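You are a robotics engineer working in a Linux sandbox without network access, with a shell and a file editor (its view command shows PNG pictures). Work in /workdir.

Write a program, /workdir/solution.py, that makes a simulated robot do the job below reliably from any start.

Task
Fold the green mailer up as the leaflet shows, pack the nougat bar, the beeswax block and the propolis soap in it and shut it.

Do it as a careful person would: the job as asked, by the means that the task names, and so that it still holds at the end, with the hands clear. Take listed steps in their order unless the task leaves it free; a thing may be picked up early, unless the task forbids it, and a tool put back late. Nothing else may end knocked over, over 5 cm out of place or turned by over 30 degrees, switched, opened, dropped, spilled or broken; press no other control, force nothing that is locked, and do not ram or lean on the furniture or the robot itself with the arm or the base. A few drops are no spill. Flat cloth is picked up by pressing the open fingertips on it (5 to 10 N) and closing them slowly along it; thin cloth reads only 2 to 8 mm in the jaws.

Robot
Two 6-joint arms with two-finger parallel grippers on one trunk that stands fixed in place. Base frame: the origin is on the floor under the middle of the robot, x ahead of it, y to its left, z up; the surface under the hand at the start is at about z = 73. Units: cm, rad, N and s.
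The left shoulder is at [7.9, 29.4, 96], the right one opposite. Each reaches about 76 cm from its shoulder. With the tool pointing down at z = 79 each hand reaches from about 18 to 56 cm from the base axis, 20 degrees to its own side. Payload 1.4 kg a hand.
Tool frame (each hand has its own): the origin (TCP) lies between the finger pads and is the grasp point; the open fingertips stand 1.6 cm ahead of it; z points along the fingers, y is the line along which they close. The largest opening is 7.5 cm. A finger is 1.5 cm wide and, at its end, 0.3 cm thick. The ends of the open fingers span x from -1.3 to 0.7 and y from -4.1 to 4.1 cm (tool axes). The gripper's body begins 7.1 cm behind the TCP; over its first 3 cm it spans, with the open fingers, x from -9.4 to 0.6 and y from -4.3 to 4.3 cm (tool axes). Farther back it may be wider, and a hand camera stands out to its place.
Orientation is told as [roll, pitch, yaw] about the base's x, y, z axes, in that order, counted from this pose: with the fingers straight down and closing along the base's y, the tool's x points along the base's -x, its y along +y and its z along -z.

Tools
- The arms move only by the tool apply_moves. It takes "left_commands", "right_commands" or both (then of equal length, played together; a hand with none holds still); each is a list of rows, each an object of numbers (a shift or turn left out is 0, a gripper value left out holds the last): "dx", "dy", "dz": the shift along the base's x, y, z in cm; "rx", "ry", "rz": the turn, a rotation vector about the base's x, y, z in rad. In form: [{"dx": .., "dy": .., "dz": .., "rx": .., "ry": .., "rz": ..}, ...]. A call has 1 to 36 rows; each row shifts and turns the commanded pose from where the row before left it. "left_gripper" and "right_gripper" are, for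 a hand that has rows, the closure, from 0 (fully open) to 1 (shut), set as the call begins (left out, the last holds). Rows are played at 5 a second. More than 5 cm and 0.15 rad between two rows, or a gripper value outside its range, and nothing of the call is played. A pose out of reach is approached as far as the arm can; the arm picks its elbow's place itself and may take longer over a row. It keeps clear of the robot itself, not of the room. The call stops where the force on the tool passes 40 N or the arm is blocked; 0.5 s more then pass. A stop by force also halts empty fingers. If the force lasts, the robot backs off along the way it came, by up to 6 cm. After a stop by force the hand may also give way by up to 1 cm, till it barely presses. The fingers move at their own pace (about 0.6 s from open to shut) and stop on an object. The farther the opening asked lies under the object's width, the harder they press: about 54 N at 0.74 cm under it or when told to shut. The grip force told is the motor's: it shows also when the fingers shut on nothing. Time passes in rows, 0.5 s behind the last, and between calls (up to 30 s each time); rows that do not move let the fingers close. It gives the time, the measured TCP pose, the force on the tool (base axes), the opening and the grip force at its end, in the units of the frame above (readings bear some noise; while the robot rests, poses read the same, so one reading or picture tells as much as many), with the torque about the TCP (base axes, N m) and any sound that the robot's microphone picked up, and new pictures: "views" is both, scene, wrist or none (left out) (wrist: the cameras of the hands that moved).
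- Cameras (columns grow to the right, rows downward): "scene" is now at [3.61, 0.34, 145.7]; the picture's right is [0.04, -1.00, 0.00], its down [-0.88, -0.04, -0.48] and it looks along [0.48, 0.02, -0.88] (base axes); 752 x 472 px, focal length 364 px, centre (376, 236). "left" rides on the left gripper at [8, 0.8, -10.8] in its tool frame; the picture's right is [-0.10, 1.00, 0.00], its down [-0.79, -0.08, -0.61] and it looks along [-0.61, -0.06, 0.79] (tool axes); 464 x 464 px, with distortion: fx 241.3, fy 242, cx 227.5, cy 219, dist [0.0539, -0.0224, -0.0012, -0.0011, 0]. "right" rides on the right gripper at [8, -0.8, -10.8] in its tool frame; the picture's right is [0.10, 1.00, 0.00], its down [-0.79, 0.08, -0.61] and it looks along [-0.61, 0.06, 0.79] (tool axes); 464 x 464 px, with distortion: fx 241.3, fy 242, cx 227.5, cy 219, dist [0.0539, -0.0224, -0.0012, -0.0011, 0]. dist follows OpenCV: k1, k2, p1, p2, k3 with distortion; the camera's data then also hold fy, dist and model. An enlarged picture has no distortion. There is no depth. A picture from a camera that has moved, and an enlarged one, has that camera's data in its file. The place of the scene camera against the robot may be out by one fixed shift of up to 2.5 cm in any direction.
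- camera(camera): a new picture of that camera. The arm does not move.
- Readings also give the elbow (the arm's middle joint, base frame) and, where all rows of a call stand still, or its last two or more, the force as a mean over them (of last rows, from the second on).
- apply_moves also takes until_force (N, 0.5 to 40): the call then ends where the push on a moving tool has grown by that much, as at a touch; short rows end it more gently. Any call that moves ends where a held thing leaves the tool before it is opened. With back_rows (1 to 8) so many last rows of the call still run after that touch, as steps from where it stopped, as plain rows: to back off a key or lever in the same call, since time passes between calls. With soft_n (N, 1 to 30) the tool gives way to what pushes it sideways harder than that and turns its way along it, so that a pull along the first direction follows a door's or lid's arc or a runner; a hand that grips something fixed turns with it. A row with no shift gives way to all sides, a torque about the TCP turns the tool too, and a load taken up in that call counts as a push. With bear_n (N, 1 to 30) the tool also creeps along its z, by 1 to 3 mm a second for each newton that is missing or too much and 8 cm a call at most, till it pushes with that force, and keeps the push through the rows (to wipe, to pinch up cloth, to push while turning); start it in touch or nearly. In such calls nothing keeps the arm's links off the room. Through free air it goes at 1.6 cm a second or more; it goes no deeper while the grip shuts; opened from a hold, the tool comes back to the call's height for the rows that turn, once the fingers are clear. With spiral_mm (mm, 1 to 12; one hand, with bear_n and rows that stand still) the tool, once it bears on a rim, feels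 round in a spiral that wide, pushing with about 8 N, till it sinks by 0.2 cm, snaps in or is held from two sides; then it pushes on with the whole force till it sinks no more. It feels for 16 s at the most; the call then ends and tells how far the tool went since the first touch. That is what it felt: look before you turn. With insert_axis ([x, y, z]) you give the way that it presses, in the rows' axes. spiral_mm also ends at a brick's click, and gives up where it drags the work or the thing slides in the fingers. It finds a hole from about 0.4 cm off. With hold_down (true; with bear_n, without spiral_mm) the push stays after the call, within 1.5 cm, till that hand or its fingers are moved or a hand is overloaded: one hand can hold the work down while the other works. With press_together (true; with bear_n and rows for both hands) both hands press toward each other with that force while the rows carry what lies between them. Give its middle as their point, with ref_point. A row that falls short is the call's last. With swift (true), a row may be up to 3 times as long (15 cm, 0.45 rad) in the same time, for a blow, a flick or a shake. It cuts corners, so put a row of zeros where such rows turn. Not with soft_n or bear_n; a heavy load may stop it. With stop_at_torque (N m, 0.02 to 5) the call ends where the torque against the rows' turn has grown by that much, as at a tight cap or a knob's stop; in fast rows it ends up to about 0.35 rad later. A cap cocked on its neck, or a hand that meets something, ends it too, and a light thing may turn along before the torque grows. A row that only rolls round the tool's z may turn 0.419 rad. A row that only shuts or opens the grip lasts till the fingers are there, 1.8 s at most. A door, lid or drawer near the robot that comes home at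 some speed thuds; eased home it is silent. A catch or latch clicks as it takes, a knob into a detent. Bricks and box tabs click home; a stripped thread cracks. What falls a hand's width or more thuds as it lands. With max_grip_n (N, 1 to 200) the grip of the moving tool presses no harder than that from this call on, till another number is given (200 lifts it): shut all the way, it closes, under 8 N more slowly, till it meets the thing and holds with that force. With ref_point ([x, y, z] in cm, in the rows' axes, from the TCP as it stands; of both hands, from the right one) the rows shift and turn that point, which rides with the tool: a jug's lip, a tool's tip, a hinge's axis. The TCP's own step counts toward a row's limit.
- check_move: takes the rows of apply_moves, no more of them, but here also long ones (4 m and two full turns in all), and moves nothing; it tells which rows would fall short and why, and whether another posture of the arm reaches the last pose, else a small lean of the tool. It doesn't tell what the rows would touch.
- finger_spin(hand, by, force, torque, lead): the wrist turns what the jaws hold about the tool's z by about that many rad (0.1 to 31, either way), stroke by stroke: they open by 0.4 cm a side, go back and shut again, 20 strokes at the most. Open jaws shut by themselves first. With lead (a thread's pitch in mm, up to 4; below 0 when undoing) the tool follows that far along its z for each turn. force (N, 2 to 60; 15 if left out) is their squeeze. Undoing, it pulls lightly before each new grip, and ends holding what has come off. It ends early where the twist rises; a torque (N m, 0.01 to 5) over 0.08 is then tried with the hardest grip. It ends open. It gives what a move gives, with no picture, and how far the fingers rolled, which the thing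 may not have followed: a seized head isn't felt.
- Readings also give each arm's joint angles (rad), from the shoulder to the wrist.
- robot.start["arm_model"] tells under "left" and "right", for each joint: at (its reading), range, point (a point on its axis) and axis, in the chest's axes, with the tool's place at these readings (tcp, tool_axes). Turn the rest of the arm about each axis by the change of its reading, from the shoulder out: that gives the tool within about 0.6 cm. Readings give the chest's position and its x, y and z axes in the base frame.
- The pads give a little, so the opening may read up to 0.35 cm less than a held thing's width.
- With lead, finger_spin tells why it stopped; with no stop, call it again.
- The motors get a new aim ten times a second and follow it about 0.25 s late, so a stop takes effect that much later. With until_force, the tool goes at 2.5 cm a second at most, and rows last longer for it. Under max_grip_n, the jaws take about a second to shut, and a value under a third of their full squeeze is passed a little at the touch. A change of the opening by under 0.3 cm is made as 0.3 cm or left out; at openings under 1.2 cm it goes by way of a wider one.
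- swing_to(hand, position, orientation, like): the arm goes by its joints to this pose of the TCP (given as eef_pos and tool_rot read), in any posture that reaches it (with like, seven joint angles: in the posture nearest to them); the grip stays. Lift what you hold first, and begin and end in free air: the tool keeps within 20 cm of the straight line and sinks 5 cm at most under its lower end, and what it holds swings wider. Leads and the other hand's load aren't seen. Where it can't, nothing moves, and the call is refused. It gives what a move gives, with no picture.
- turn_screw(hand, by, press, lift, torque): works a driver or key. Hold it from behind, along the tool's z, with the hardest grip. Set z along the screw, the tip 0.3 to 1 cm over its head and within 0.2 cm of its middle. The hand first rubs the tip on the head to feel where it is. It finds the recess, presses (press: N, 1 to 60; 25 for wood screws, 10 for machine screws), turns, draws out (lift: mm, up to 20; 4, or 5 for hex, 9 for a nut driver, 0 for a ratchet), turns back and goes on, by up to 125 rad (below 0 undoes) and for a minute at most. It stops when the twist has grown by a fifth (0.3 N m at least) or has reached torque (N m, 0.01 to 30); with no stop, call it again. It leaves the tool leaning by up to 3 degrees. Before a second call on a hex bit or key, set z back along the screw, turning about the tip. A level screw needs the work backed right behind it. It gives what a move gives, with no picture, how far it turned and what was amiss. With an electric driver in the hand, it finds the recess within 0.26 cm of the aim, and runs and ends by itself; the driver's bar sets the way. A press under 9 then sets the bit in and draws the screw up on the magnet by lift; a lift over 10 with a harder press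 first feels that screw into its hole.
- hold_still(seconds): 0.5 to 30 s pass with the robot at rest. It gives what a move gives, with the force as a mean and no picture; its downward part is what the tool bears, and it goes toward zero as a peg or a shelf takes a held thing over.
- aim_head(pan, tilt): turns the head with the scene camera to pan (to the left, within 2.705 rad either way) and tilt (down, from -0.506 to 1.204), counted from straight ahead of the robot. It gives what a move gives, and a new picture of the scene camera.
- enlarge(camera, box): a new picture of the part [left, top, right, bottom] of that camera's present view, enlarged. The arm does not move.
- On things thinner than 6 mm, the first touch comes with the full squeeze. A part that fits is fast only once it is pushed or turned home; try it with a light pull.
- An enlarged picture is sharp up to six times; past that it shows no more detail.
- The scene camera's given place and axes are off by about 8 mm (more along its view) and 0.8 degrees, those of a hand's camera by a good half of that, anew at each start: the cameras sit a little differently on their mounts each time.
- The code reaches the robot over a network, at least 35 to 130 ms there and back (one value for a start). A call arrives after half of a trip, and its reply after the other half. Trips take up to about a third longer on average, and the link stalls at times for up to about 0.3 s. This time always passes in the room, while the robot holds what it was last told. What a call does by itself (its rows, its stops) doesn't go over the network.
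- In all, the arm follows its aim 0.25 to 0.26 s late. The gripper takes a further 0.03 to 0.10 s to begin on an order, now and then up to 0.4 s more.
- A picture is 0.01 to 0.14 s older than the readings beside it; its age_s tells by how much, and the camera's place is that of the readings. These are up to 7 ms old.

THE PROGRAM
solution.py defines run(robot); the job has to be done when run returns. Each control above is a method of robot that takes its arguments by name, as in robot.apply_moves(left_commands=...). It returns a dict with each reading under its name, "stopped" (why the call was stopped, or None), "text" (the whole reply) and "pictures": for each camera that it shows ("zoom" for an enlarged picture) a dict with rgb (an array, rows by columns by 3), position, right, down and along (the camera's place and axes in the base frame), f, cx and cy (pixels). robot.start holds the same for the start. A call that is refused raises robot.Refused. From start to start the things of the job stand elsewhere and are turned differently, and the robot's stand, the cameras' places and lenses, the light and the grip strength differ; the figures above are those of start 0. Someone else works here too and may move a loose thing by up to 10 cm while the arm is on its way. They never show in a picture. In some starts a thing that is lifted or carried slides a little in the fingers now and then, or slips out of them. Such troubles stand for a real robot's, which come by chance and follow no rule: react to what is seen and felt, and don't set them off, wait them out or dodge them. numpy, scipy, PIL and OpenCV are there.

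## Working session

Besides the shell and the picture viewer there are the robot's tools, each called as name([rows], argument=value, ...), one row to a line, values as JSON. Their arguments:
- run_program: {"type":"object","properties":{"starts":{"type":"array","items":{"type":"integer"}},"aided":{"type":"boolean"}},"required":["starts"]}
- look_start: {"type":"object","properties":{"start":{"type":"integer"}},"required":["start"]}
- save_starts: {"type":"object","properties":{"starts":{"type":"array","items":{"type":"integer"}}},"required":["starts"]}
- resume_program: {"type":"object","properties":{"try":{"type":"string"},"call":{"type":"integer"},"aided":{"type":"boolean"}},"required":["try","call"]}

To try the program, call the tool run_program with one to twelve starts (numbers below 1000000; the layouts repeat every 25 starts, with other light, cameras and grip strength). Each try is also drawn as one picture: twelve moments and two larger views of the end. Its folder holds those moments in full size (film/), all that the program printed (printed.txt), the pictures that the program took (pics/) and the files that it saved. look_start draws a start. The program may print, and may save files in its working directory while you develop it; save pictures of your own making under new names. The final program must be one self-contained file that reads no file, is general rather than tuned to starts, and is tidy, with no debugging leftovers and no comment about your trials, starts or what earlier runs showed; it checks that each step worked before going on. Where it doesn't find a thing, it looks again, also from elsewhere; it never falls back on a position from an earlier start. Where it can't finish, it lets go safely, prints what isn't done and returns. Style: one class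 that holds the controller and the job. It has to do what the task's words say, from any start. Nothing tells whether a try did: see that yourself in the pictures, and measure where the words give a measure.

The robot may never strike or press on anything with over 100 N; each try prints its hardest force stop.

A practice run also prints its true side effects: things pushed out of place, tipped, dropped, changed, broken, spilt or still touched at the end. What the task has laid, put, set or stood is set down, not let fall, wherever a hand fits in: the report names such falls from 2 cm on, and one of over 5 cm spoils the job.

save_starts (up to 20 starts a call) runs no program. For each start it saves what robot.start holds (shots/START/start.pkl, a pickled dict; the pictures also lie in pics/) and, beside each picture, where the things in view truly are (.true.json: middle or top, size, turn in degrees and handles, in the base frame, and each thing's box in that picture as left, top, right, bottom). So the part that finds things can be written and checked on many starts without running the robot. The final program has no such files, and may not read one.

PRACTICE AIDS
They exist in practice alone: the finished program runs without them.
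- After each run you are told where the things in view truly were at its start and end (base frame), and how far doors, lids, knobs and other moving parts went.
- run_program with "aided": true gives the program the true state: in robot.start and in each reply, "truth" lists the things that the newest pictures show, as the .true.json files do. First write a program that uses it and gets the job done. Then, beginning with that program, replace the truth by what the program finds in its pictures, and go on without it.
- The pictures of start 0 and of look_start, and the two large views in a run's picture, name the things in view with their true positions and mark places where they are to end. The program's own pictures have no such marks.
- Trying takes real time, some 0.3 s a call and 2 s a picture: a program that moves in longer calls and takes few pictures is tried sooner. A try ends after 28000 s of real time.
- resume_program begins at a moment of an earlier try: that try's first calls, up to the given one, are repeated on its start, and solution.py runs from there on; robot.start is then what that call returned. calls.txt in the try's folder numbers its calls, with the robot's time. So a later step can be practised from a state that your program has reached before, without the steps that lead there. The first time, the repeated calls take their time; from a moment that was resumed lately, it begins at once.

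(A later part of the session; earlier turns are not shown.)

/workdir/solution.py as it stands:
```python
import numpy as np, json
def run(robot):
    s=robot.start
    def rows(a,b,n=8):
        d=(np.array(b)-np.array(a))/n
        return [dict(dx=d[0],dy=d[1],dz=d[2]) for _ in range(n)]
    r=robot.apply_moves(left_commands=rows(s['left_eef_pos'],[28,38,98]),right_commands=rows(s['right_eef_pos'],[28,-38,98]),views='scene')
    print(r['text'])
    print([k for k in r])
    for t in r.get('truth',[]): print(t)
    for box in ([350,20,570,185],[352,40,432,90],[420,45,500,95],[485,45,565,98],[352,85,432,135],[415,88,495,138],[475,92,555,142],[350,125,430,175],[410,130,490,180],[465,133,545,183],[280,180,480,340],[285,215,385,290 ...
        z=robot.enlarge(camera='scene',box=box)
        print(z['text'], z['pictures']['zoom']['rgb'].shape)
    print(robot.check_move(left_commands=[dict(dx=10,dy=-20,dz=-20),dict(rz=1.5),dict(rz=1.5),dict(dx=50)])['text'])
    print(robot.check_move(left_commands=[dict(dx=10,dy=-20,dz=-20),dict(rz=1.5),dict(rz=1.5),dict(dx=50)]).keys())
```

View /workdir/my/rect.png

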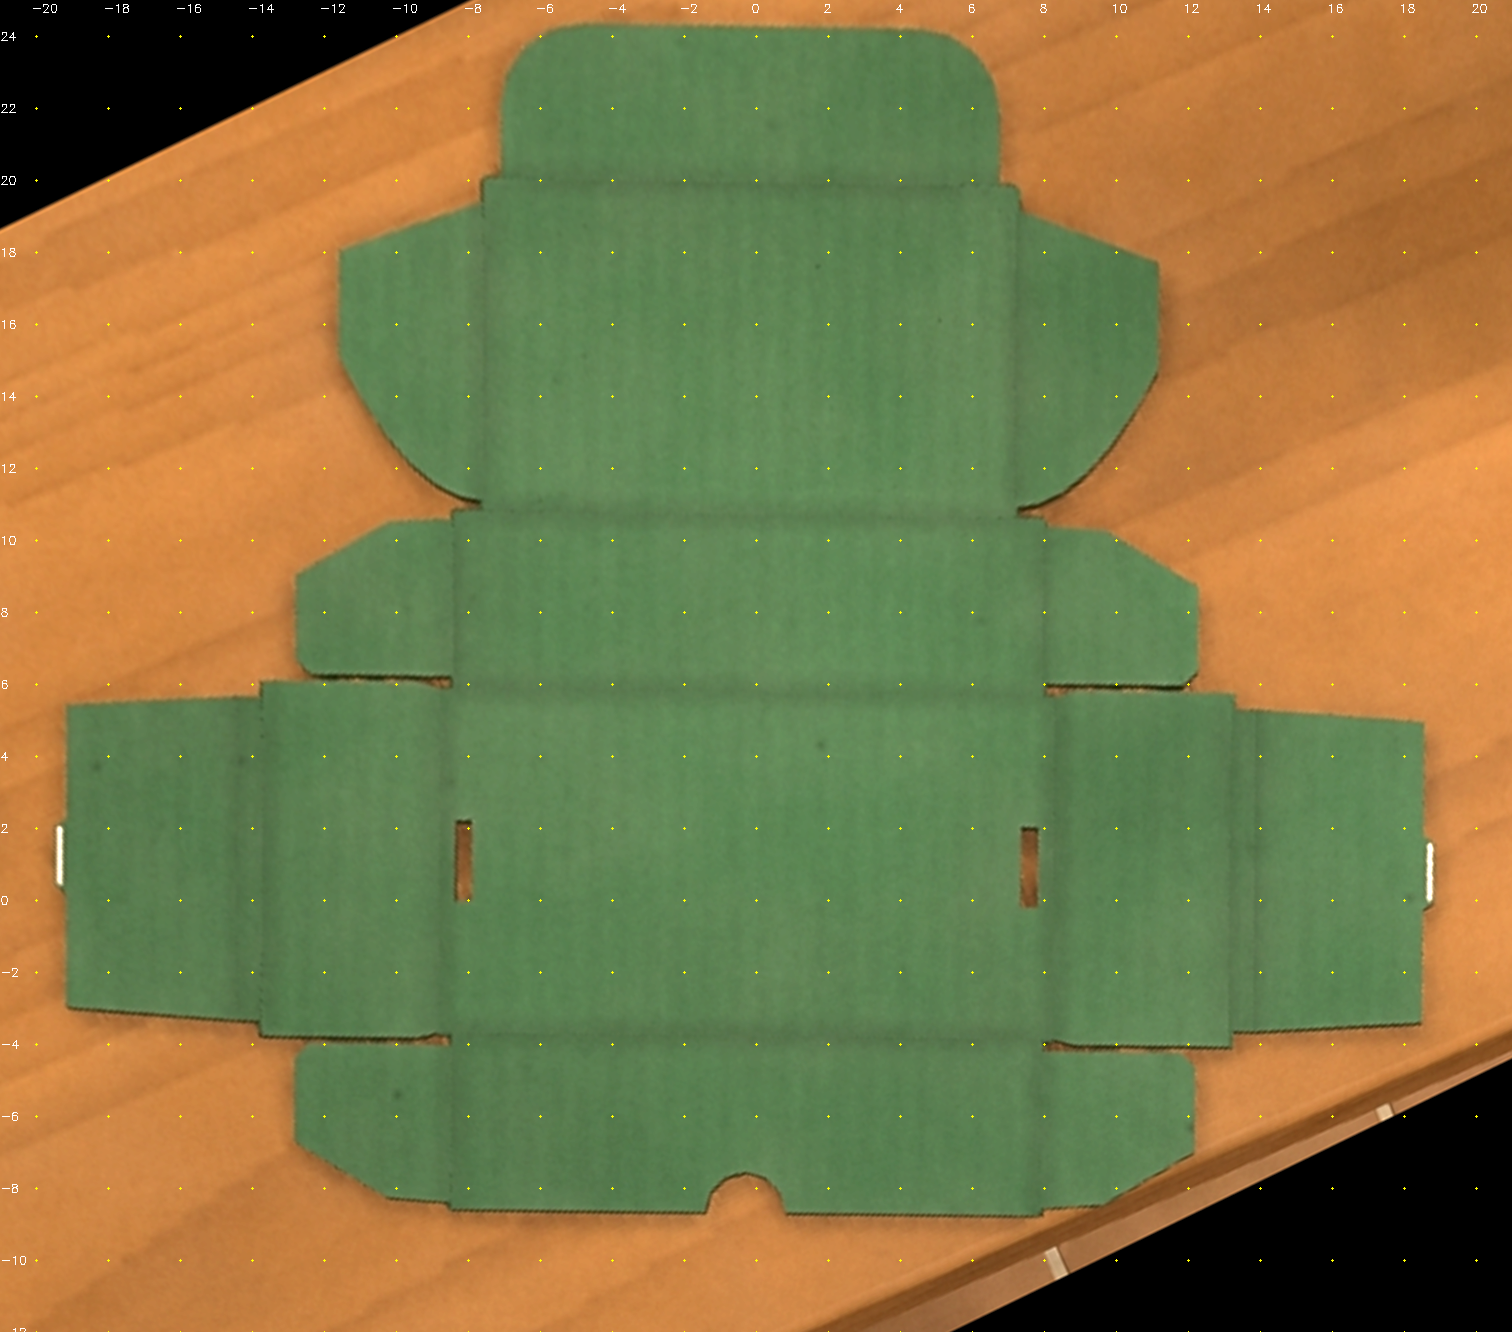

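```bash
cd /workdir; pip list 2>/dev/null | head -30; which gcc g++ cc; cat > my/lib0.py <<'EOF'
import numpy as np, json, time
from scipy.spatial.transform import Rotation as Rot
R0=np.diag([-1.,1,-1])
def rpy(r,p,y): return Rot.from_euler('xyz',[r,p,y]).as_matrix()@R0
def rv(R): return Rot.from_matrix(R).as_rotvec()
def ex(v): return Rot.from_rotvec(v).as_matrix()
def Rz(a): return ex([0,0,a])
D=np.pi/180
H=('left','right')
class B:
    def __init__(s,robot):
        s.rb=robot; s.r=robot.start; s.tr={}
        s.note(s.r)
        s.cmd={h:s.pose(h) for h in H}
    def note(s,r):
        for t in r.get('truth') or []: s.tr[t['name'].replace('green mailer ','')]=t
        if 'left_eef_pos' in r: s.r=r
        return r
    def pose(s,h): return np.array(s.r[h+'_eef_pos'],float), rpy(*s.r[h+'_tool_rot'])
    def go(s,v=3.0,w=0.13,n=None,tag='',**kw):
        paths={h:kw.pop(h) for h in H if h in kw}
        paths={h:(p if isinstance(p,list) else [p]) for h,p in paths.items()}
        K=max(len(p) for p in paths.values())
        rows={h:[] for h in paths}; cur=dict(s.cmd)
        for k in range(K):
            d={}
            for h,p in paths.items():
                P,R=p[min(k,len(p)-1)]
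                P=cur[h][0] if P is None else np.array(P,float); R=cur[h][1] if R is None else R
                d[h]=(P-cur[h][0],rv(R@cur[h][1].T)); cur[h]=(P,R)
            m=n or max(1,int(np.ceil(max(max(np.linalg.norm(a)/v,np.linalg.norm(b)/w) for a,b in d.values())-1e-6)))
            for h,(a,b) in d.items():
                rows[h]+=[dict(zip(('dx','dy','dz','rx','ry','rz'),map(float,np.r_[a,b]/m)))]*m
        N=len(next(iter(rows.values()))); views=kw.pop('views',None)
        for i in range(0,N,36):
            a=dict(kw)
            if views and i+36>=N: a['views']=views
            r=s.note(s.rb.apply_moves(**{h+'_commands':rows[h][i:i+36] for h in rows},**a))
            if r['stopped']: break
        for h in paths: s.cmd[h]=s.pose(h) if r['stopped'] else cur[h]
        s.log(tag,paths,r)
        return r
    def log(s,tag,hs,r):
        o=f"[{r.get('t')}] {tag} "
        for h in hs:
            P,R=s.pose(h)
            o+=f"{h[0]}: p{np.round(P,2).tolist()} e{np.round(P-s.cmd[h][0],2).tolist()} r{np.round(rv(R@s.cmd[h][1].T)/D,1).tolist()} F{s.r[h+'_contact_force']} w{s.r[h+'_width']} "
        if r['stopped']: o+=' STOP '+str(r['stopped'])
        for k in r:
            if 'sound' in k or 'heard' in k: o+=f' {k}={r[k]}'
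        print(o, s.ang())
    def ang(s):
        ab=lambda n:''.join(w[0] for w in n.split()) if n!='lid' else 'lid'
        m=s.tr.get('green mailer')
        return (f"| M{m['centre']} {m['yaw']} t{m['tilt']} " if m else '')+' '.join(f"{ab(n)}={t['now']:.0f}" for n,t in sorted(s.tr.items()) if 'now' in t and abs(t['now'])>0.9)
    def zoom(s,P,half=8,cam='scene'):
        c=s.rb.start['pictures'].get('scene') if not hasattr(s,'sc') else s.sc
        d=np.array(P)-c['position']; z=d@c['along']; x=c['cx']+c['f']*(d@c['right'])/z; y=c['cy']+c['f']*(d@c['down'])/z; h=half*c['f']/z
        return s.note(s.rb.enlarge(camera='scene',box=[max(0,int(x-h*1.59)),max(0,int(y-h)),min(752,int(x+h*1.59)),min(472,int(y+h))]))
EOF
cat > my/e1.py <<'EOF'
def run(robot):
    b=B(robot); t0=time.time()
    b.go(left=([28,38,98],rpy(0,0,0)),right=([28,-25,98],rpy(0,0,0)),tag='out')
    # horizontal pointing left, closing along x : top view
    Rh=np.array([[0,0,-1.],[-1,0,0],[0,1,0]]).T
    b.go(right=([32,0,100],rpy(90*D,0,0)),tag='side')
    print(b.r['right_joint angles'])
    b.zoom([32,-6,100],10); b.zoom([32,0,100],4)
    b.go(right=(None,None),right_gripper=1,n=4,tag='shut')
    b.zoom([32,-6,100],10); b.zoom([32,0,100],4)
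    b.go(right=([32,0,100],rpy(0,-60*D,90*D)@np.eye(3)),tag='side2')
    b.go(right=([32,0,100],rpy(0,-88*D,90*D)@np.eye(3)),tag='side2')
    print(b.r['right_joint angles'])
    b.zoom([32,-6,100],10); b.zoom([32,0,100],4)
    b.go(right=(None,None),right_gripper=0.6,n=4,tag='half',views='wrist')
    b.zoom([32,-6,100],10); b.zoom([32,0,100],4)
    b.go(right=([32,-20,90],rpy(0,0,0)),right_gripper=1,tag='back',views='wrist')
    for k in range(4): b.go(right=(None,None),n=2,tag='still')
    for k in range(6): b.go(right=(b.cmd['right'][0]+[0.2,0,0],None),n=1,tag='x')
    for k in range(6): b.go(right=(b.cmd['right'][0]+[0,0.2,0],None),n=1,tag='y')
    for k in range(6): b.go(right=(b.cmd['right'][0]+[0,0,0.2],None),n=1,tag='z')
    for k in range(6): b.go(right=(b.cmd['right'][0]+[0,0,-0.2],None),n=1,tag='-z')
    print(b.r['text']); print(time.time()-t0)
EOF
cat my/lib0.py my/e1.py > solution.py
```

```text
which: no gcc in (/usr/local/sbin:/usr/local/bin:/usr/sbin:/usr/bin:/sbin:/bin)
which: no g++ in (/usr/local/sbin:/usr/local/bin:/usr/sbin:/usr/bin:/sbin:/bin)
which: no cc in (/usr/local/sbin:/usr/local/bin:/usr/sbin:/usr/bin:/sbin:/bin)
```

run_program(starts=[10], aided=true)

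```text
start 10: the program ran to its end; ended at 40 s after 43 calls; force stops 0; side effects: none; picture: runs/004_start10/film.png
truly, at the start (base frame, cm): green mailer middle [41.4, -1.3, 73.1], turned -98.0 degrees; nougat bar middle [40.6, 29.1, 73.8], turned -138.0 degrees; green mailer inside top [41.8, -1.3, 73.3], turned -98.0 degrees; beeswax block middle [58.7, 29.0, 73.8], turned -22.0 degrees; propolis soap middle [34.1, -27.5, 73.9], turned 160.0 degrees; green mailer right front ear middle [33.2, -10.2, 73.1], turned to -0.0 degrees (shut 90.0, open 0.0); green mailer front wall middle [34.4, -0.3, 73.1], turned to 0.0 degrees (shut 90.0, open 0.0); green mailer left front ear middle [35.9, 9.6, 73.1], turned to -0.0 degrees (shut 90.0, open 0.0); green mailer left inner wall middle [43.6, 14.7, 73.1], turned to 0.0 degrees (shut 90.0, open 0.0); green mailer left wall top middle [43.2, 12.1, 73.1], turned to -0.0 degrees (shut 90.0, open 0.0); green mailer right outer wall middle [39.9, -11.9, 73.1], turned to -0.0 degrees (shut 90.0, open 0.0); green mailer left outer wall middle [42.9, 9.4, 73.1], turned to -0.0 degrees (shut 90.0, open 0.0); green mailer right wall top middle [39.5, -14.6, 73.1], turned to -0.0 degrees (shut 90.0, open 0.0); green mailer right inner wall middle [39.2, -17.2, 73.1], turned to 0.0 degrees (shut 90.0, open 0.0); green mailer left back ear middle [49.6, 7.7, 73.1], turned to 0.0 degrees (shut 90.0, open 0.0); green mailer right back ear middle [46.9, -12.1, 73.1], turned to 0.0 degrees (shut 90.0, open 0.0)
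truly, at the end (base frame, cm): green mailer middle [41.4, -1.3, 73.1], turned -98.0 degrees; nougat bar middle [40.6, 29.1, 73.8], turned -138.0 degrees; green mailer inside top [41.8, -1.3, 73.3], turned -98.0 degrees; beeswax block middle [58.7, 29.0, 73.8], turned -22.0 degrees; propolis soap middle [34.1, -27.5, 73.9], turned 160.0 degrees; green mailer right inner wall middle [39.2, -17.2, 73.1], turned to 0.0 degrees (shut 90.0, open 0.0); green mailer right wall top middle [39.5, -14.6, 73.1], turned to -0.0 degrees (shut 90.0, open 0.0); green mailer right front ear middle [33.2, -10.2, 73.1], turned to -0.0 degrees (shut 90.0, open 0.0); green mailer right outer wall middle [39.9, -11.9, 73.1], turned to -0.0 degrees (shut 90.0, open 0.0); green mailer right back ear middle [46.9, -12.1, 73.1], turned to 0.0 degrees (shut 90.0, open 0.0); green mailer front wall middle [34.4, -0.3, 73.1], turned to 0.0 degrees (shut 90.0, open 0.0); green mailer right lid wing middle [54.0, -12.0, 73.1], turned to 0.0 degrees (shut 90.0, open 0.0); green mailer back wall middle [48.4, -2.2, 73.1], turned to -0.0 degrees (shut 90.0, open 0.0); green mailer lid middle [55.2, -3.2, 73.1], turned to -0.0 degrees (shut 90.0, open 0.0); green mailer left front ear middle [35.9, 9.6, 73.1], turned to -0.0 degrees (shut 90.0, open 0.0); green mailer left outer wall middle [42.9, 9.4, 73.1], turned to -0.0 degrees (shut 90.0, open 0.0)
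truly, parts that move: green mailer right front ear turns from 90 (shut) to 0 (open) degrees: -0 at the start, -0 to -0 on the way, -0 at the end; green mailer front wall turns from 90 (shut) to 0 (open) degrees: 0 at the start, 0 to 0 on the way, 0 at the end; green mailer left front ear turns from 90 (shut) to 0 (open) degrees: -0 at the start, -0 to -0 on the way, -0 at the end; green mailer left inner wall turns from 90 (shut) to 0 (open) degrees: 0 at the start, 0 to 0 on the way, 0 at the end; green mailer left wall top turns from 90 (shut) to 0 (open) degrees: -0 at the start, -0 to -0 on the way, -0 at the end; green mailer right outer wall turns from 90 (shut) to 0 (open) degrees: -0 at the start, -0 to -0 on the way, -0 at the end; green mailer left outer wall turns from 90 (shut) to 0 (open) degrees: -0 at the start, -0 to -0 on the way, -0 at the end; green mailer right wall top turns from 90 (shut) to 0 (open) degrees: -0 at the start, -0 to -0 on the way, -0 at the end
7] y r: p[33.24, -18.93, 90.13] e[0.04, -0.13, 0.13] r[0.3, 0.0, 0.2] F[-2.5, -1.6, -0.8] w0.0  | M[41.4, -1.3, 73.1] -98.0 t0 
[31.4] z r: p[33.26, -18.83, 90.36] e[0.06, -0.03, 0.16] r[0.2, 0.0, 0.2] F[-1.2, 0.2, -1.3] w0.0  | M[41.4, -1.3, 73.1] -98.0 t0 
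[32.2] z r: p[33.24, -18.79, 90.42] e[0.04, 0.01, 0.02] r[0.2, 0.1, 0.2] F[-1.0, -0.5, -0.8] w0.0  | M[41.4, -1.3, 73.1] -98.0 t0 
[33.0] z r: p[33.23, -18.83, 90.57] e[0.03, -0.03, -0.03] r[0.2, 0.1, 0.2] F[-0.5, 0.0, -1.5] w0.0  | M[41.4, -1.3, 73.1] -98.0 t0 
[33.8] z r: p[33.25, -18.89, 90.68] e[0.05, -0.09, -0.12] r[0.2, 0.1, 0.1] F[-0.4, -0.5, -1.5] w0.0  | M[41.4, -1.3, 73.1] -98.0 t0 
[34.5] z r: p[33.26, -18.83, 90.89] e[0.06, -0.03, -0.11] r[0.2, 0.1, 0.2] F[0.9, 0.1, -0.9] w0.0  | M[41.4, -1.3, 73.1] -98.0 t0 
[35.3] z r: p[33.22, -18.81, 91.18] e[0.02, -0.01, -0.02] r[0.2, 0.2, 0.2] F[-1.6, -0.6, -1.6] w0.0  | M[41.4, -1.3, 73.1] -98.0 t0 
[36.1] -z r: p[33.26, -18.8, 91.08] e[0.06, 0.0, 0.08] r[0.2, 0.2, 0.2] F[1.5, 0.1, 1.0] w0.0  | M[41.4, -1.3, 73.1] -98.0 t0 
[36.9] -z r: p[33.18, -18.83, 90.94] e[-0.02, -0.03, 0.14] r[0.2, 0.2, 0.2] F[2.5, 0.0, -0.2] w0.0  | M[41.4, -1.3, 73.1] -98.0 t0 
[37.6] -z r: p[33.27, -18.78, 90.8] e[0.07, 0.02, 0.2] r[0.2, 0.1, 0.2] F[-0.2, -0.3, 0.4] w0.0  | M[41.4, -1.3, 73.1] -98.0 t0 
[38.4] -z r: p[33.26, -18.77, 90.58] e[0.06, 0.03, 0.18] r[0.2, 0.1, 0.2] F[0.2, -0.1, 0.8] w0.0  | M[41.4, -1.3, 73.1] -98.0 t0 
[39.2] -z r: p[33.18, -18.74, 90.4] e[-0.02, 0.06, 0.2] r[0.2, 0.1, 0.3] F[1.5, 0.4, 0.2] w0.0  | M[41.4, -1.3, 73.1] -98.0 t0 
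[40.0] -z r: p[33.18, -18.73, 90.1] e[-0.02, 0.07, 0.1] r[0.2, 0.2, 0.3] F[2.9, 0.3, 1.0] w0.0  | M[41.4, -1.3, 73.1] -98.0 t0 
t: 40.0
left_eef_pos: [27.9, 38.14, 98.12]
left_tool_rot: [0.005, 0.002, 0.002]
left_contact_force: [-0.2, 0.5, -0.4]
left_wrist_torque: [0.01, 0.03, 0.01]
left_width: 7.5
left_grasp_force: 0.1
left_joint angles: [-0.297, 0.012, 0.0, 1.81, 1.319, 1.576, -0.295]
left_elbow: [8.22, 30.72, 122.39]
right_eef_pos: [33.18, -18.73, 90.1]
right_tool_rot: [0.004, 0.003, 0.005]
right_contact_force: [2.9, 0.3, 1.0]
right_wrist_torque: [0.03, 0.03, 0.05]
right_width: 0.0
right_grasp_force: 43.5
right_joint angles: [0.34, 0.284, 0.0, 1.817, 1.042, 1.567, 0.335]
right_elbow: [14.79, -26.9, 121.31]
right joints allow a turn about the tool's z of: [1.745, -2.443]
chest position: [0.01, -0.01, 96.01]
chest axes: [[1.0, 0.0, 0.0], [0.0, 1.0, 0.0], [0.0, 0.0, 1.0]]
head pan, tilt: [0.131, 1.031]
30.399188995361328
```

```bash
cd /workdir; R=$(ls -d runs/* | tail -1); echo $R; ls $R/pics/*.png; cut -c1-170 $R/printed.txt | head -42
```

```text
runs/004_start10
runs/004_start10/pics/000_left.png
runs/004_start10/pics/000_right.png
runs/004_start10/pics/000_scene.png
runs/004_start10/pics/004_zoom.png
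runs/004_start10/pics/005_zoom.png
runs/004_start10/pics/007_zoom.png
runs/004_start10/pics/008_zoom.png
runs/004_start10/pics/012_zoom.png
runs/004_start10/pics/013_zoom.png
runs/004_start10/pics/014_right.png
runs/004_start10/pics/015_zoom.png
runs/004_start10/pics/016_zoom.png
runs/004_start10/pics/017_right.png
[2.0] out l: p[27.92, 38.16, 98.11] e[-0.08, 0.16, 0.11] r[0.3, 0.1, 0.1] F[2.5, -0.1, 2.1] w7.5 r: p[28.09, -25.14, 98.17] e[0.09, -0.14, 0.17] r[-0.3, -0.3, -0.0] F[0.8
[5.1] side r: p[32.1, -0.07, 100.01] e[0.1, -0.07, 0.01] r[0.1, -0.2, -0.2] F[-0.4, 0.3, 2.3] w7.5  | M[41.4, -1.3, 73.1] -98.0 t0 
[0.412, 0.367, 0.0, 2.409, -1.21, 0.415, 1.573]
[7.1] shut r: p[32.03, -0.07, 99.95] e[0.03, -0.07, -0.05] r[0.1, -0.2, -0.1] F[-0.3, 0.9, 0.1] w0.0  | M[41.4, -1.3, 73.1] -98.0 t0 
[10.4] side2 r: p[32.08, -0.11, 99.99] e[0.08, -0.11, -0.01] r[0.1, 0.1, -0.0] F[3.1, 1.6, 0.4] w0.0  | M[41.4, -1.3, 73.1] -98.0 t0 
[11.8] side2 r: p[32.16, -0.02, 99.99] e[0.16, -0.02, -0.01] r[-0.2, -0.1, -0.3] F[0.2, -0.3, 2.9] w0.0  | M[41.4, -1.3, 73.1] -98.0 t0 
[0.478, 0.042, 0.0, 2.496, -0.885, 0.485, -0.073]
[13.5] half r: p[32.03, -0.06, 99.9] e[0.03, -0.06, -0.1] r[-0.2, -0.1, -0.1] F[-0.6, -0.2, 0.4] w3.0  | M[41.4, -1.3, 73.1] -98.0 t0 
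[17.4] back r: p[31.83, -20.06, 90.06] e[-0.17, -0.06, 0.06] r[0.2, 0.1, 0.3] F[-4.3, -0.8, -0.7] w0.0  | M[41.4, -1.3, 73.1] -98.0 t0 
[18.4] still r: p[31.9, -20.04, 90.11] e[-0.1, -0.04, 0.11] r[0.2, 0.0, 0.3] F[-1.8, -0.1, 0.6] w0.0  | M[41.4, -1.3, 73.1] -98.0 t0 
[19.4] still r: p[31.9, -20.04, 90.11] e[-0.1, -0.04, 0.11] r[0.2, 0.0, 0.3] F[-1.9, -0.8, 0.3] w0.0  | M[41.4, -1.3, 73.1] -98.0 t0 
[20.4] still r: p[31.9, -20.04, 90.11] e[-0.1, -0.04, 0.11] r[0.2, 0.0, 0.3] F[-2.4, -0.4, 0.3] w0.0  | M[41.4, -1.3, 73.1] -98.0 t0 
[21.4] still r: p[31.9, -20.04, 90.11] e[-0.1, -0.04, 0.11] r[0.2, 0.0, 0.3] F[-1.7, 0.3, 0.3] w0.0  | M[41.4, -1.3, 73.1] -98.0 t0 
[22.1] x r: p[32.16, -19.99, 90.11] e[-0.04, 0.01, 0.11] r[0.2, 0.0, 0.2] F[-3.0, -0.6, -0.2] w0.0  | M[41.4, -1.3, 73.1] -98.0 t0 
[22.9] x r: p[32.36, -20.02, 90.13] e[-0.04, -0.02, 0.13] r[0.2, 0.0, 0.1] F[-2.2, -1.1, -0.1] w0.0  | M[41.4, -1.3, 73.1] -98.0 t0 
[23.7] x r: p[32.59, -20.0, 90.12] e[-0.01, 0.0, 0.12] r[0.2, 0.0, 0.0] F[-2.2, -0.2, -1.0] w0.0  | M[41.4, -1.3, 73.1] -98.0 t0 
[24.5] x r: p[32.72, -20.04, 90.07] e[-0.08, -0.04, 0.07] r[0.2, 0.0, 0.0] F[-2.2, 0.2, -0.2] w0.0  | M[41.4, -1.3, 73.1] -98.0 t0 
[25.2] x r: p[32.98, -19.99, 90.08] e[-0.02, 0.01, 0.08] r[0.2, 0.0, 0.1] F[-2.3, -0.7, -0.7] w0.0  | M[41.4, -1.3, 73.1] -98.0 t0 
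[26.0] x r: p[33.22, -20.01, 90.07] e[0.02, -0.01, 0.07] r[0.2, -0.1, 0.0] F[-2.7, -0.4, 0.3] w0.0  | M[41.4, -1.3, 73.1] -98.0 t0 
[26.8] y r: p[33.25, -19.85, 90.1] e[0.05, -0.05, 0.1] r[0.2, -0.1, 0.2] F[-3.9, -1.0, -1.3] w0.0  | M[41.4, -1.3, 73.1] -98.0 t0 
[27.6] y r: p[33.27, -19.63, 90.21] e[0.07, -0.03, 0.21] r[0.2, -0.1, 0.3] F[-1.6, -2.6, 0.4] w0.0  | M[41.4, -1.3, 73.1] -98.0 t0 
[28.3] y r: p[33.26, -19.42, 90.12] e[0.06, -0.02, 0.12] r[0.2, 0.0, 0.2] F[-2.3, -1.4, -1.2] w0.0  | M[41.4, -1.3, 73.1] -98.0 t0 
[29.1] y r: p[33.24, -19.22, 90.09] e[0.04, -0.02, 0.09] r[0.2, 0.0, 0.2] F[-1.0, -0.2, 0.4] w0.0  | M[41.4, -1.3, 73.1] -98.0 t0 
[29.9] y r: p[33.22, -19.05, 90.12] e[0.02, -0.05, 0.12] r[0.2, 0.0, 0.2] F[-2.7, -1.0, -0.5] w0.0  | M[41.4, -1.3, 73.1] -98.0 t0 
[30.7] y r: p[33.24, -18.93, 90.13] e[0.04, -0.13, 0.13] r[0.3, 0.0, 0.2] F[-2.5, -1.6, -0.8] w0.0  | M[41.4, -1.3, 73.1] -98.0 t0 
[31.4] z r: p[33.26, -18.83, 90.36] e[0.06, -0.03, 0.16] r[0.2, 0.0, 0.2] F[-1.2, 0.2, -1.3] w0.0  | M[41.4, -1.3, 73.1] -98.0 t0 
[32.2] z r: p[33.24, -18.79, 90.42] e[0.04, 0.01, 0.02] r[0.2, 0.1, 0.2] F[-1.0, -0.5, -0.8] w0.0  | M[41.4, -1.3, 73.1] -98.0 t0 
[33.0] z r: p[33.23, -18.83, 90.57] e[0.03, -0.03, -0.03] r[0.2, 0.1, 0.2] F[-0.5, 0.0, -1.5] w0.0  | M[41.4, -1.3, 73.1] -98.0 t0 
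[33.8] z r: p[33.25, -18.89, 90.68] e[0.05, -0.09, -0.12] r[0.2, 0.1, 0.1] F[-0.4, -0.5, -1.5] w0.0  | M[41.4, -1.3, 73.1] -98.0 t0 
[34.5] z r: p[33.26, -18.83, 90.89] e[0.06, -0.03, -0.11] r[0.2, 0.1, 0.2] F[0.9, 0.1, -0.9] w0.0  | M[41.4, -1.3, 73.1] -98.0 t0 
[35.3] z r: p[33.22, -18.81, 91.18] e[0.02, -0.01, -0.02] r[0.2, 0.2, 0.2] F[-1.6, -0.6, -1.6] w0.0  | M[41.4, -1.3, 73.1] -98.0 t0 
[36.1] -z r: p[33.26, -18.8, 91.08] e[0.06, 0.0, 0.08] r[0.2, 0.2, 0.2] F[1.5, 0.1, 1.0] w0.0  | M[41.4, -1.3, 73.1] -98.0 t0 
[36.9] -z r: p[33.18, -18.83, 90.94] e[-0.02, -0.03, 0.14] r[0.2, 0.2, 0.2] F[2.5, 0.0, -0.2] w0.0  | M[41.4, -1.3, 73.1] -98.0 t0 
[37.6] -z r: p[33.27, -18.78, 90.8] e[0.07, 0.02, 0.2] r[0.2, 0.1, 0.2] F[-0.2, -0.3, 0.4] w0.0  | M[41.4, -1.3, 73.1] -98.0 t0 
[38.4] -z r: p[33.26, -18.77, 90.58] e[0.06, 0.03, 0.18] r[0.2, 0.1, 0.2] F[0.2, -0.1, 0.8] w0.0  | M[41.4, -1.3, 73.1] -98.0 t0 
[39.2] -z r: p[33.18, -18.74, 90.4] e[-0.02, 0.06, 0.2] r[0.2, 0.1, 0.3] F[1.5, 0.4, 0.2] w0.0  | M[41.4, -1.3, 73.1] -98.0 t0 
[40.0] -z r: p[33.18, -18.73, 90.1] e[-0.02, 0.07, 0.1] r[0.2, 0.2, 0.3] F[2.9, 0.3, 1.0] w0.0  | M[41.4, -1.3, 73.1] -98.0 t0 
t: 40.0
left_eef_pos: [27.9, 38.14, 98.12]
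left_tool_rot: [0.005, 0.002, 0.002]
left_contact_force: [-0.2, 0.5, -0.4]
left_wrist_torque: [0.01, 0.03, 0.01]
```

```bash
cd /workdir; cat > my/mont.py <<'EOF'
import sys,glob,numpy as np
from PIL import Image, ImageDraw
# usage: mont.py cols width gamma files...
cols,w,g=int(sys.argv[1]),int(sys.argv[2]),float(sys.argv[3]); fs=sys.argv[4:]
ims=[Image.open(f).convert('RGB') for f in fs]
h=int(w*min(i.height/i.width for i in ims))
M=Image.new('RGB',(cols*w,h*((len(ims)+cols-1)//cols)))
for k,(f,i) in enumerate(zip(fs,ims)):
    s=min(w/i.width,h/i.height); i=i.resize((int(i.width*s),int(i.height*s)),Image.LANCZOS)
    i=Image.fromarray((255*(np.asarray(i)/255.)**g).astype(np.uint8))
    ImageDraw.Draw(i).text((3,3),f.split('/')[-1][:-4],fill=(255,255,0))
    M.paste(i,((k%cols)*w,(k//cols)*h))
M.save('/workdir/my/m.png')
EOF
python3 my/mont.py 3 560 0.55 runs/004_start10/pics/0{04,07,08,12,13,15,16}_zoom.png runs/004_start10/pics/01{4,7}_right.png
```

```text
(no output)
```

View /workdir/my/m.png

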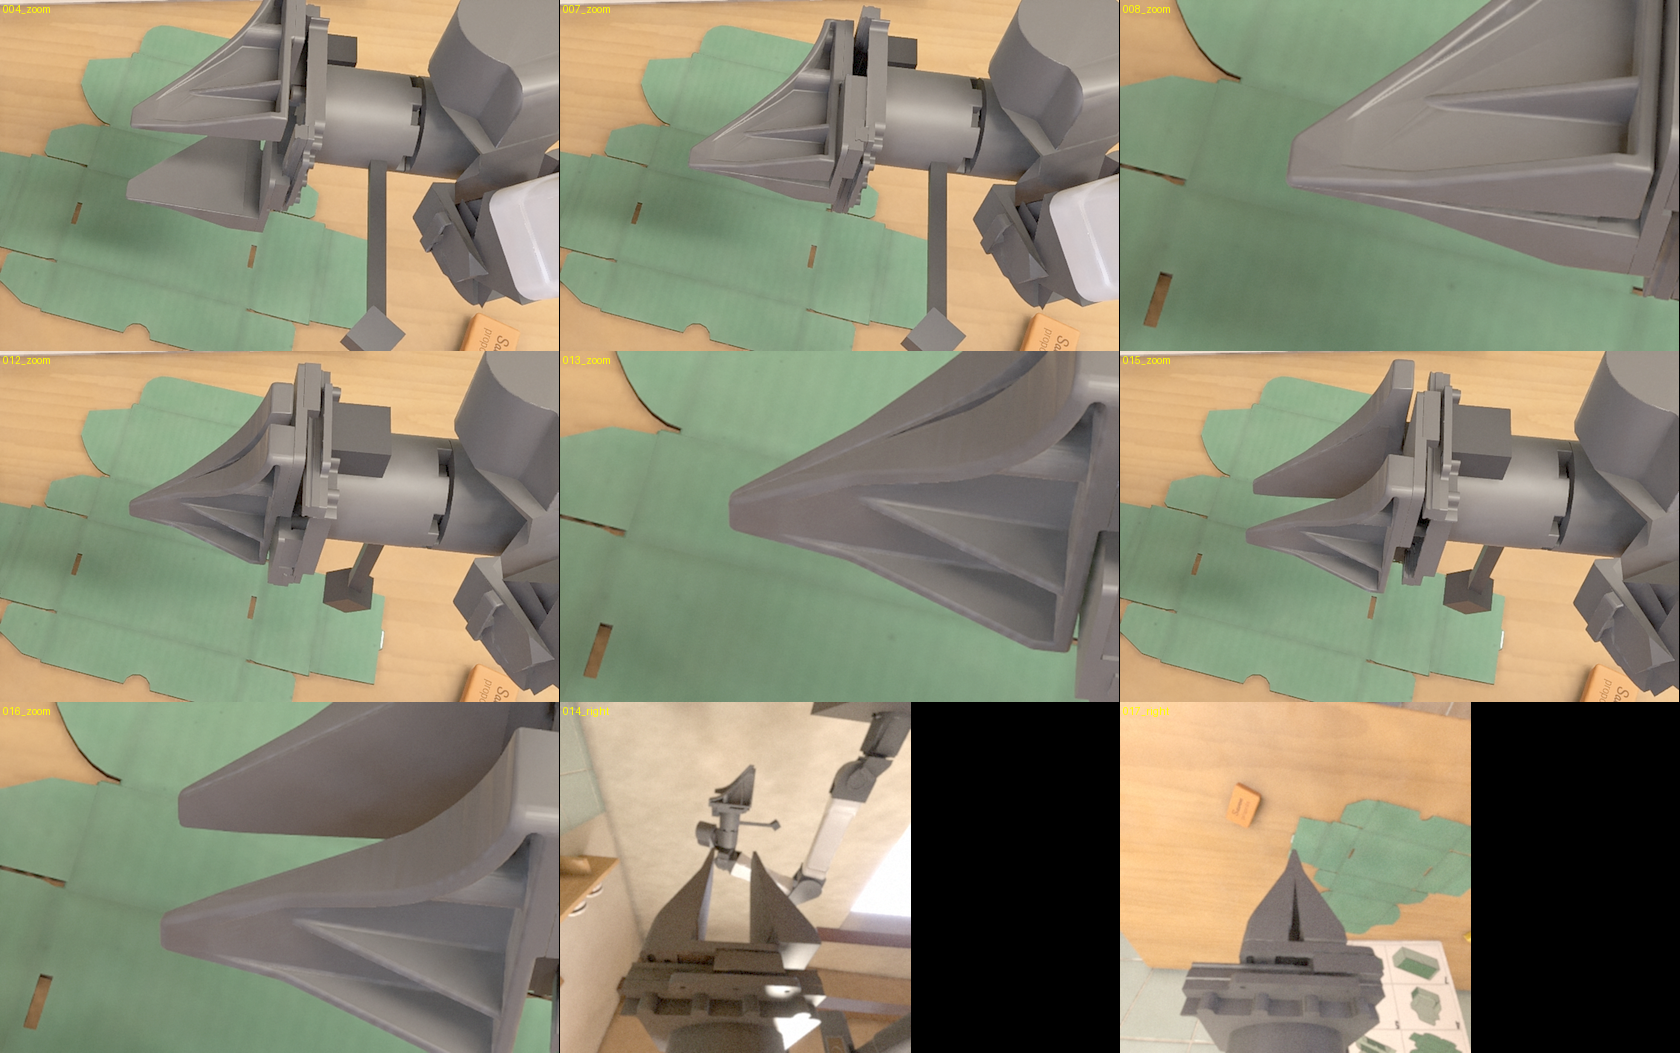

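```bash
cd /workdir; python3 - <<'EOF'
s=open('my/lib0.py').read()
s=s.replace("        print(o, s.ang())","        P_(o, s.ang())")
s=s.replace("class B:","def P_(*a):\n    with open('log.txt','a') as f: print(*a,file=f)\nclass B:")
s+='''
    def frame(s):
        m=s.tr['green mailer']; s.yaw=m['yaw']*D; s.M=Rz(s.yaw); s.o=np.r_[m['centre'][:2],73.0]
    def W(s,u,v,z): return s.o+s.M@np.array([u,v,z],float)
    def T(s,tip,R):
        "TCP pose from tip in mailer frame, R in base frame"
        return s.W(*tip)-1.6*R[:,2],R
    def tip(s,h):
        P,R=s.pose(h); return s.M.T@(P+1.6*R[:,2]-s.o)
'''
s=s.replace("p{np.round(P,2).tolist()}","{np.round(s.tip(h) if hasattr(s,'M') else P,2).tolist()}")
open('my/lib0.py','w').write(s)
EOF
cat > my/e2.py <<'EOF'
def run(robot):
    b=B(robot); b.frame()
    y0=b.yaw+90*D
    RL=rpy(0,0,y0); RR=rpy(0,0,y0)
    b.go(left=b.T([-3,0,5],RL),right=b.T([20.5,2.5,5],RR),left_gripper=1,right_gripper=1,tag='over',views='both')
    b.go(left=b.T([-3,0,-1],RL),v=0.3,until_force=4,tag='Ltouch')
    b.go(left=(b.cmd['left'][0]-[0,0,0.4],None),tag='Lpress')
    b.go(right=b.T([20.5,2.5,-1],RR),v=0.3,until_force=4,tag='Rtouch')
    z=b.tip('right')[2]
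    b.go(right=b.T([20.5,2.5,z-0.1],RR),tag='Rtouch')
    b.zoom(b.W(18,2,1),4)
    for u in (19.5,19,18.6,18.3,18.0,17.7):
        b.go(right=b.T([u,2.5,z-0.1],RR),v=0.3,tag='in')
    b.zoom(b.W(18,2,1),4)
    for k in range(1,7):
        b.go(right=b.T([17.7-0.1*k,2.5,z+0.3*k],RR),v=0.3,tag='up')
    b.zoom(b.W(16,2,1),6)
    for k in range(1,7):
        b.go(right=b.T([17.1-0.6*k,2.5,z+1.8+0.4*k],RR),v=0.3,tag='up')
    b.zoom(b.W(16,2,1),6)
    b.go(right=b.T([22,2.5,5],RR),tag='off')
    b.zoom(b.W(16,2,1),6)
EOF
cat my/lib0.py my/e2.py > solution.py
```

```text
(no output)
```

run_program(starts=[10], aided=true)

```text
start 10: the program ran to its end; ended at 27 s after 29 calls; force stops 0; side effects: none; picture: runs/005_start10/film.png
truly, at the start (base frame, cm): green mailer middle [41.4, -1.3, 73.1], turned -98.0 degrees; nougat bar middle [40.6, 29.1, 73.8], turned -138.0 degrees; green mailer inside top [41.8, -1.3, 73.3], turned -98.0 degrees; beeswax block middle [58.7, 29.0, 73.8], turned -22.0 degrees; propolis soap middle [34.1, -27.5, 73.9], turned 160.0 degrees; green mailer right front ear middle [33.2, -10.2, 73.1], turned to -0.0 degrees (shut 90.0, open 0.0); green mailer front wall middle [34.4, -0.3, 73.1], turned to 0.0 degrees (shut 90.0, open 0.0); green mailer left front ear middle [35.9, 9.6, 73.1], turned to -0.0 degrees (shut 90.0, open 0.0); green mailer left inner wall middle [43.6, 14.7, 73.1], turned to 0.0 degrees (shut 90.0, open 0.0); green mailer left wall top middle [43.2, 12.1, 73.1], turned to -0.0 degrees (shut 90.0, open 0.0); green mailer right outer wall middle [39.9, -11.9, 73.1], turned to -0.0 degrees (shut 90.0, open 0.0); green mailer left outer wall middle [42.9, 9.4, 73.1], turned to -0.0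 degrees (shut 90.0, open 0.0); green mailer right wall top middle [39.5, -14.6, 73.1], turned to -0.0 degrees (shut 90.0, open 0.0); green mailer right inner wall middle [39.2, -17.2, 73.1], turned to 0.0 degrees (shut 90.0, open 0.0); green mailer left back ear middle [49.6, 7.7, 73.1], turned to 0.0 degrees (shut 90.0, open 0.0); green mailer right back ear middle [46.9, -12.1, 73.1], turned to 0.0 degrees (shut 90.0, open 0.0)
truly, at the end (base frame, cm): green mailer middle [41.4, -1.3, 73.1], turned -98.0 degrees; green mailer inside top [41.8, -1.3, 73.3], turned -98.0 degrees; propolis soap middle [34.1, -27.5, 73.9], turned 160.0 degrees; green mailer right inner wall middle [39.2, -17.2, 73.1], turned to 0.0 degrees (shut 90.0, open 0.0); green mailer front wall middle [34.4, -0.3, 73.1], turned to 0.0 degrees (shut 90.0, open 0.0); green mailer back wall middle [48.4, -2.2, 73.1], turned to -0.0 degrees (shut 90.0, open 0.0); green mailer left outer wall middle [42.9, 9.4, 73.1], turned to -0.0 degrees (shut 90.0, open 0.0); green mailer right wall top middle [39.5, -14.6, 73.1], turned to -0.0 degrees (shut 90.0, open 0.0); green mailer left front ear middle [35.9, 9.6, 73.1], turned to -0.0 degrees (shut 90.0, open 0.0); green mailer left back ear middle [49.6, 7.7, 73.1], turned to 0.0 degrees (shut 90.0, open 0.0); green mailer left wall top middle [43.2, 12.1, 73.1], turned to -0.0 degrees (shut 90.0, open 0.0); green mailer right outer wall middle [39.9, -11.9, 73.1], turned to -0.0 degrees (shut 90.0, open 0.0); green mailer right back ear middle [46.9, -12.1, 73.1], turned to 0.0 degrees (shut 90.0, open 0.0); green mailer left inner wall middle [43.6, 14.7, 73.1], turned to 0.0 degrees (shut 90.0, open 0.0); green mailer lid middle [55.2, -3.2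, 73.1], turned to -0.0 degrees (shut 90.0, open 0.0); green mailer right front ear middle [33.2, -10.2, 73.1], turned to -0.0 degrees (shut 90.0, open 0.0)
truly, parts that move: green mailer right front ear turns from 90 (shut) to 0 (open) degrees: -0 at the start, -0 to -0 on the way, -0 at the end; green mailer front wall turns from 90 (shut) to 0 (open) degrees: 0 at the start, 0 to 0 on the way, 0 at the end; green mailer left front ear turns from 90 (shut) to 0 (open) degrees: -0 at the start, -0 to -0 on the way, -0 at the end; green mailer left inner wall turns from 90 (shut) to 0 (open) degrees: 0 at the start, 0 to 0 on the way, 0 at the end; green mailer left wall top turns from 90 (shut) to 0 (open) degrees: -0 at the start, -0 to -0 on the way, -0 at the end; green mailer right outer wall turns from 90 (shut) to 0 (open) degrees: -0 at the start, -0 to -0 on the way, -0 at the end; green mailer left outer wall turns from 90 (shut) to 0 (open) degrees: -0 at the start, -0 to -0 on the way, -0 at the end; green mailer right wall top turns from 90 (shut) to 0 (open) degrees: -0 at the start, -0 to -0 on the way, -0 at the end
```

```bash
cd /workdir; R=$(ls -d runs/* | tail -1); ls $R; cat $R/log.txt; python3 my/mont.py 3 500 0.6 $R/pics/*zoom.png $R/pics/001_right.png
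```

```text
calls.txt
film
film.png
log.txt
pics
printed.txt
solution.py
[2.6] over l: [-3.01, -0.17, 5.05] e[-0.17, 0.04, 0.05] r[-0.1, 0.1, -0.1] F[-6.0, 3.9, 1.1] w0.0 r: [20.72, 2.53, 5.25] e[-0.0, -0.22, 0.25] r[-0.1, 0.0, -0.1] F[-3.8, -1.4, 1.5] w0.0  | M[41.4, -1.3, 73.1] -98.0 t0 
[3.6] Ltouch l: [-3.02, -0.13, 4.99] e[0.0, 0.0, 0.0] r[0.0, 0.0, 0.0] F[-0.7, 1.6, 0.0] w0.0  STOP stopped in row 2 (left hand): the force on the tool changed by as much as was asked; the commanded pose now lies on the row's line, as far along as the tool got | M[41.4, -1.3, 73.1] -98.0 t0 
[4.3] Lpress l: [-2.96, -0.08, 4.73] e[0.04, -0.07, 0.14] r[-0.0, -0.1, -0.0] F[0.4, 1.0, 1.5] w0.0  | M[41.4, -1.3, 73.1] -98.0 t0 
[6.3] Rtouch r: [20.74, 2.58, 3.62] e[0.0, 0.0, 0.0] r[0.0, 0.0, 0.0] F[0.7, -0.4, -1.2] w0.0  STOP stopped in row 7 (right hand): the force on the tool changed by as much as was asked; the commanded pose now lies on the row's line, as far along as the tool got | M[41.4, -1.3, 73.1] -98.0 t0 
[7.1] Rtouch r: [20.49, 2.48, 3.6] e[-0.02, 0.02, 0.08] r[-0.2, 0.0, 0.2] F[1.1, 0.2, 0.2] w0.0  | M[41.4, -1.3, 73.1] -98.0 t0 
[8.5] in r: [19.47, 2.51, 3.58] e[0.01, 0.03, 0.06] r[-0.1, -0.1, 0.2] F[-2.3, -1.1, -0.4] w0.0  | M[41.4, -1.3, 73.1] -98.0 t0 
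[9.6] in r: [18.87, 2.56, 3.65] e[0.07, 0.12, 0.13] r[-0.0, -0.2, 0.2] F[-0.4, -0.6, 0.4] w0.0  | M[41.4, -1.3, 73.1] -98.0 t0 
[10.6] in r: [18.47, 2.43, 3.54] e[-0.06, 0.14, 0.02] r[-0.0, -0.1, 0.2] F[-0.1, -0.3, 0.2] w0.0  | M[41.4, -1.3, 73.1] -98.0 t0 
[11.3] in r: [18.24, 2.5, 3.68] e[0.0, 0.06, 0.16] r[-0.0, -0.1, 0.2] F[-3.1, -0.8, 1.7] w0.0  | M[41.4, -1.3, 73.1] -98.0 t0 
[12.1] in r: [17.94, 2.58, 3.68] e[0.09, 0.05, 0.16] r[-0.0, -0.1, 0.2] F[-1.9, -0.6, 0.7] w0.0  | M[41.4, -1.3, 73.1] -98.0 t0 
[12.9] in r: [17.58, 2.49, 3.64] e[0.01, 0.12, 0.12] r[-0.0, -0.1, 0.2] F[2.9, 0.2, -1.4] w0.0  | M[41.4, -1.3, 73.1] -98.0 t0 
[13.9] up r: [17.46, 2.5, 3.88] e[0.02, 0.14, -0.04] r[-0.1, 0.1, 0.2] F[-1.2, -0.2, -1.6] w0.0  | M[41.4, -1.3, 73.1] -98.0 t0 
[14.9] up r: [17.29, 2.38, 4.23] e[-0.09, 0.23, 0.01] r[-0.1, 0.1, 0.2] F[0.7, -0.2, -2.3] w0.0  | M[41.4, -1.3, 73.1] -98.0 t0 
[15.9] up r: [17.34, 2.34, 4.43] e[-0.14, 0.09, -0.09] r[-0.1, 0.1, 0.1] F[2.3, 0.4, -1.3] w0.0  | M[41.4, -1.3, 73.1] -98.0 t0 
[16.9] up r: [17.22, 2.39, 4.83] e[-0.1, 0.1, 0.01] r[-0.1, 0.0, 0.2] F[0.4, -0.3, -1.2] w0.0  | M[41.4, -1.3, 73.1] -98.0 t0 
[17.8] up r: [17.04, 2.47, 5.11] e[-0.01, 0.16, -0.01] r[0.0, 0.0, 0.2] F[-0.4, -0.6, -1.2] w0.0  | M[41.4, -1.3, 73.1] -98.0 t0 
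[18.8] up r: [17.01, 2.6, 5.41] e[0.11, 0.07, -0.01] r[0.0, 0.0, 0.2] F[-3.4, -0.6, -0.1] w0.0  | M[41.4, -1.3, 73.1] -98.0 t0 
[20.1] up r: [16.43, 2.44, 5.72] e[-0.05, 0.08, -0.1] r[-0.1, 0.1, 0.2] F[-0.1, 1.2, -0.9] w0.0  | M[41.4, -1.3, 73.1] -98.0 t0 
[21.2] up r: [15.89, 2.45, 6.19] e[-0.05, 0.01, -0.03] r[0.0, 0.0, 0.2] F[-0.5, -0.5, -0.4] w0.0  | M[41.4, -1.3, 73.1] -98.0 t0 
[22.4] up r: [15.16, 2.6, 6.53] e[0.11, 0.12, -0.09] r[0.1, -0.1, 0.2] F[-3.2, -2.7, 0.0] w0.0  | M[41.4, -1.3, 73.1] -98.0 t0 
[23.6] up r: [14.56, 2.57, 6.94] e[0.08, 0.12, -0.08] r[0.1, -0.1, 0.2] F[-4.9, -2.1, 1.4] w0.0  | M[41.4, -1.3, 73.1] -98.0 t0 
[24.8] up r: [13.94, 2.6, 7.51] e[0.12, 0.14, 0.09] r[0.1, -0.1, 0.2] F[-2.5, -0.3, 0.5] w0.0  | M[41.4, -1.3, 73.1] -98.0 t0 
[25.9] up r: [13.31, 2.53, 7.8] e[0.05, 0.18, -0.02] r[0.1, -0.0, 0.2] F[-1.9, -1.6, 0.7] w0.0  | M[41.4, -1.3, 73.1] -98.0 t0 
[27.2] off r: [21.67, 2.55, 5.06] e[0.1, 0.32, 0.06] r[-0.2, 0.1, -0.0] F[4.2, 0.5, -0.9] w0.0  | M[41.4, -1.3, 73.1] -98.0 t0 
```

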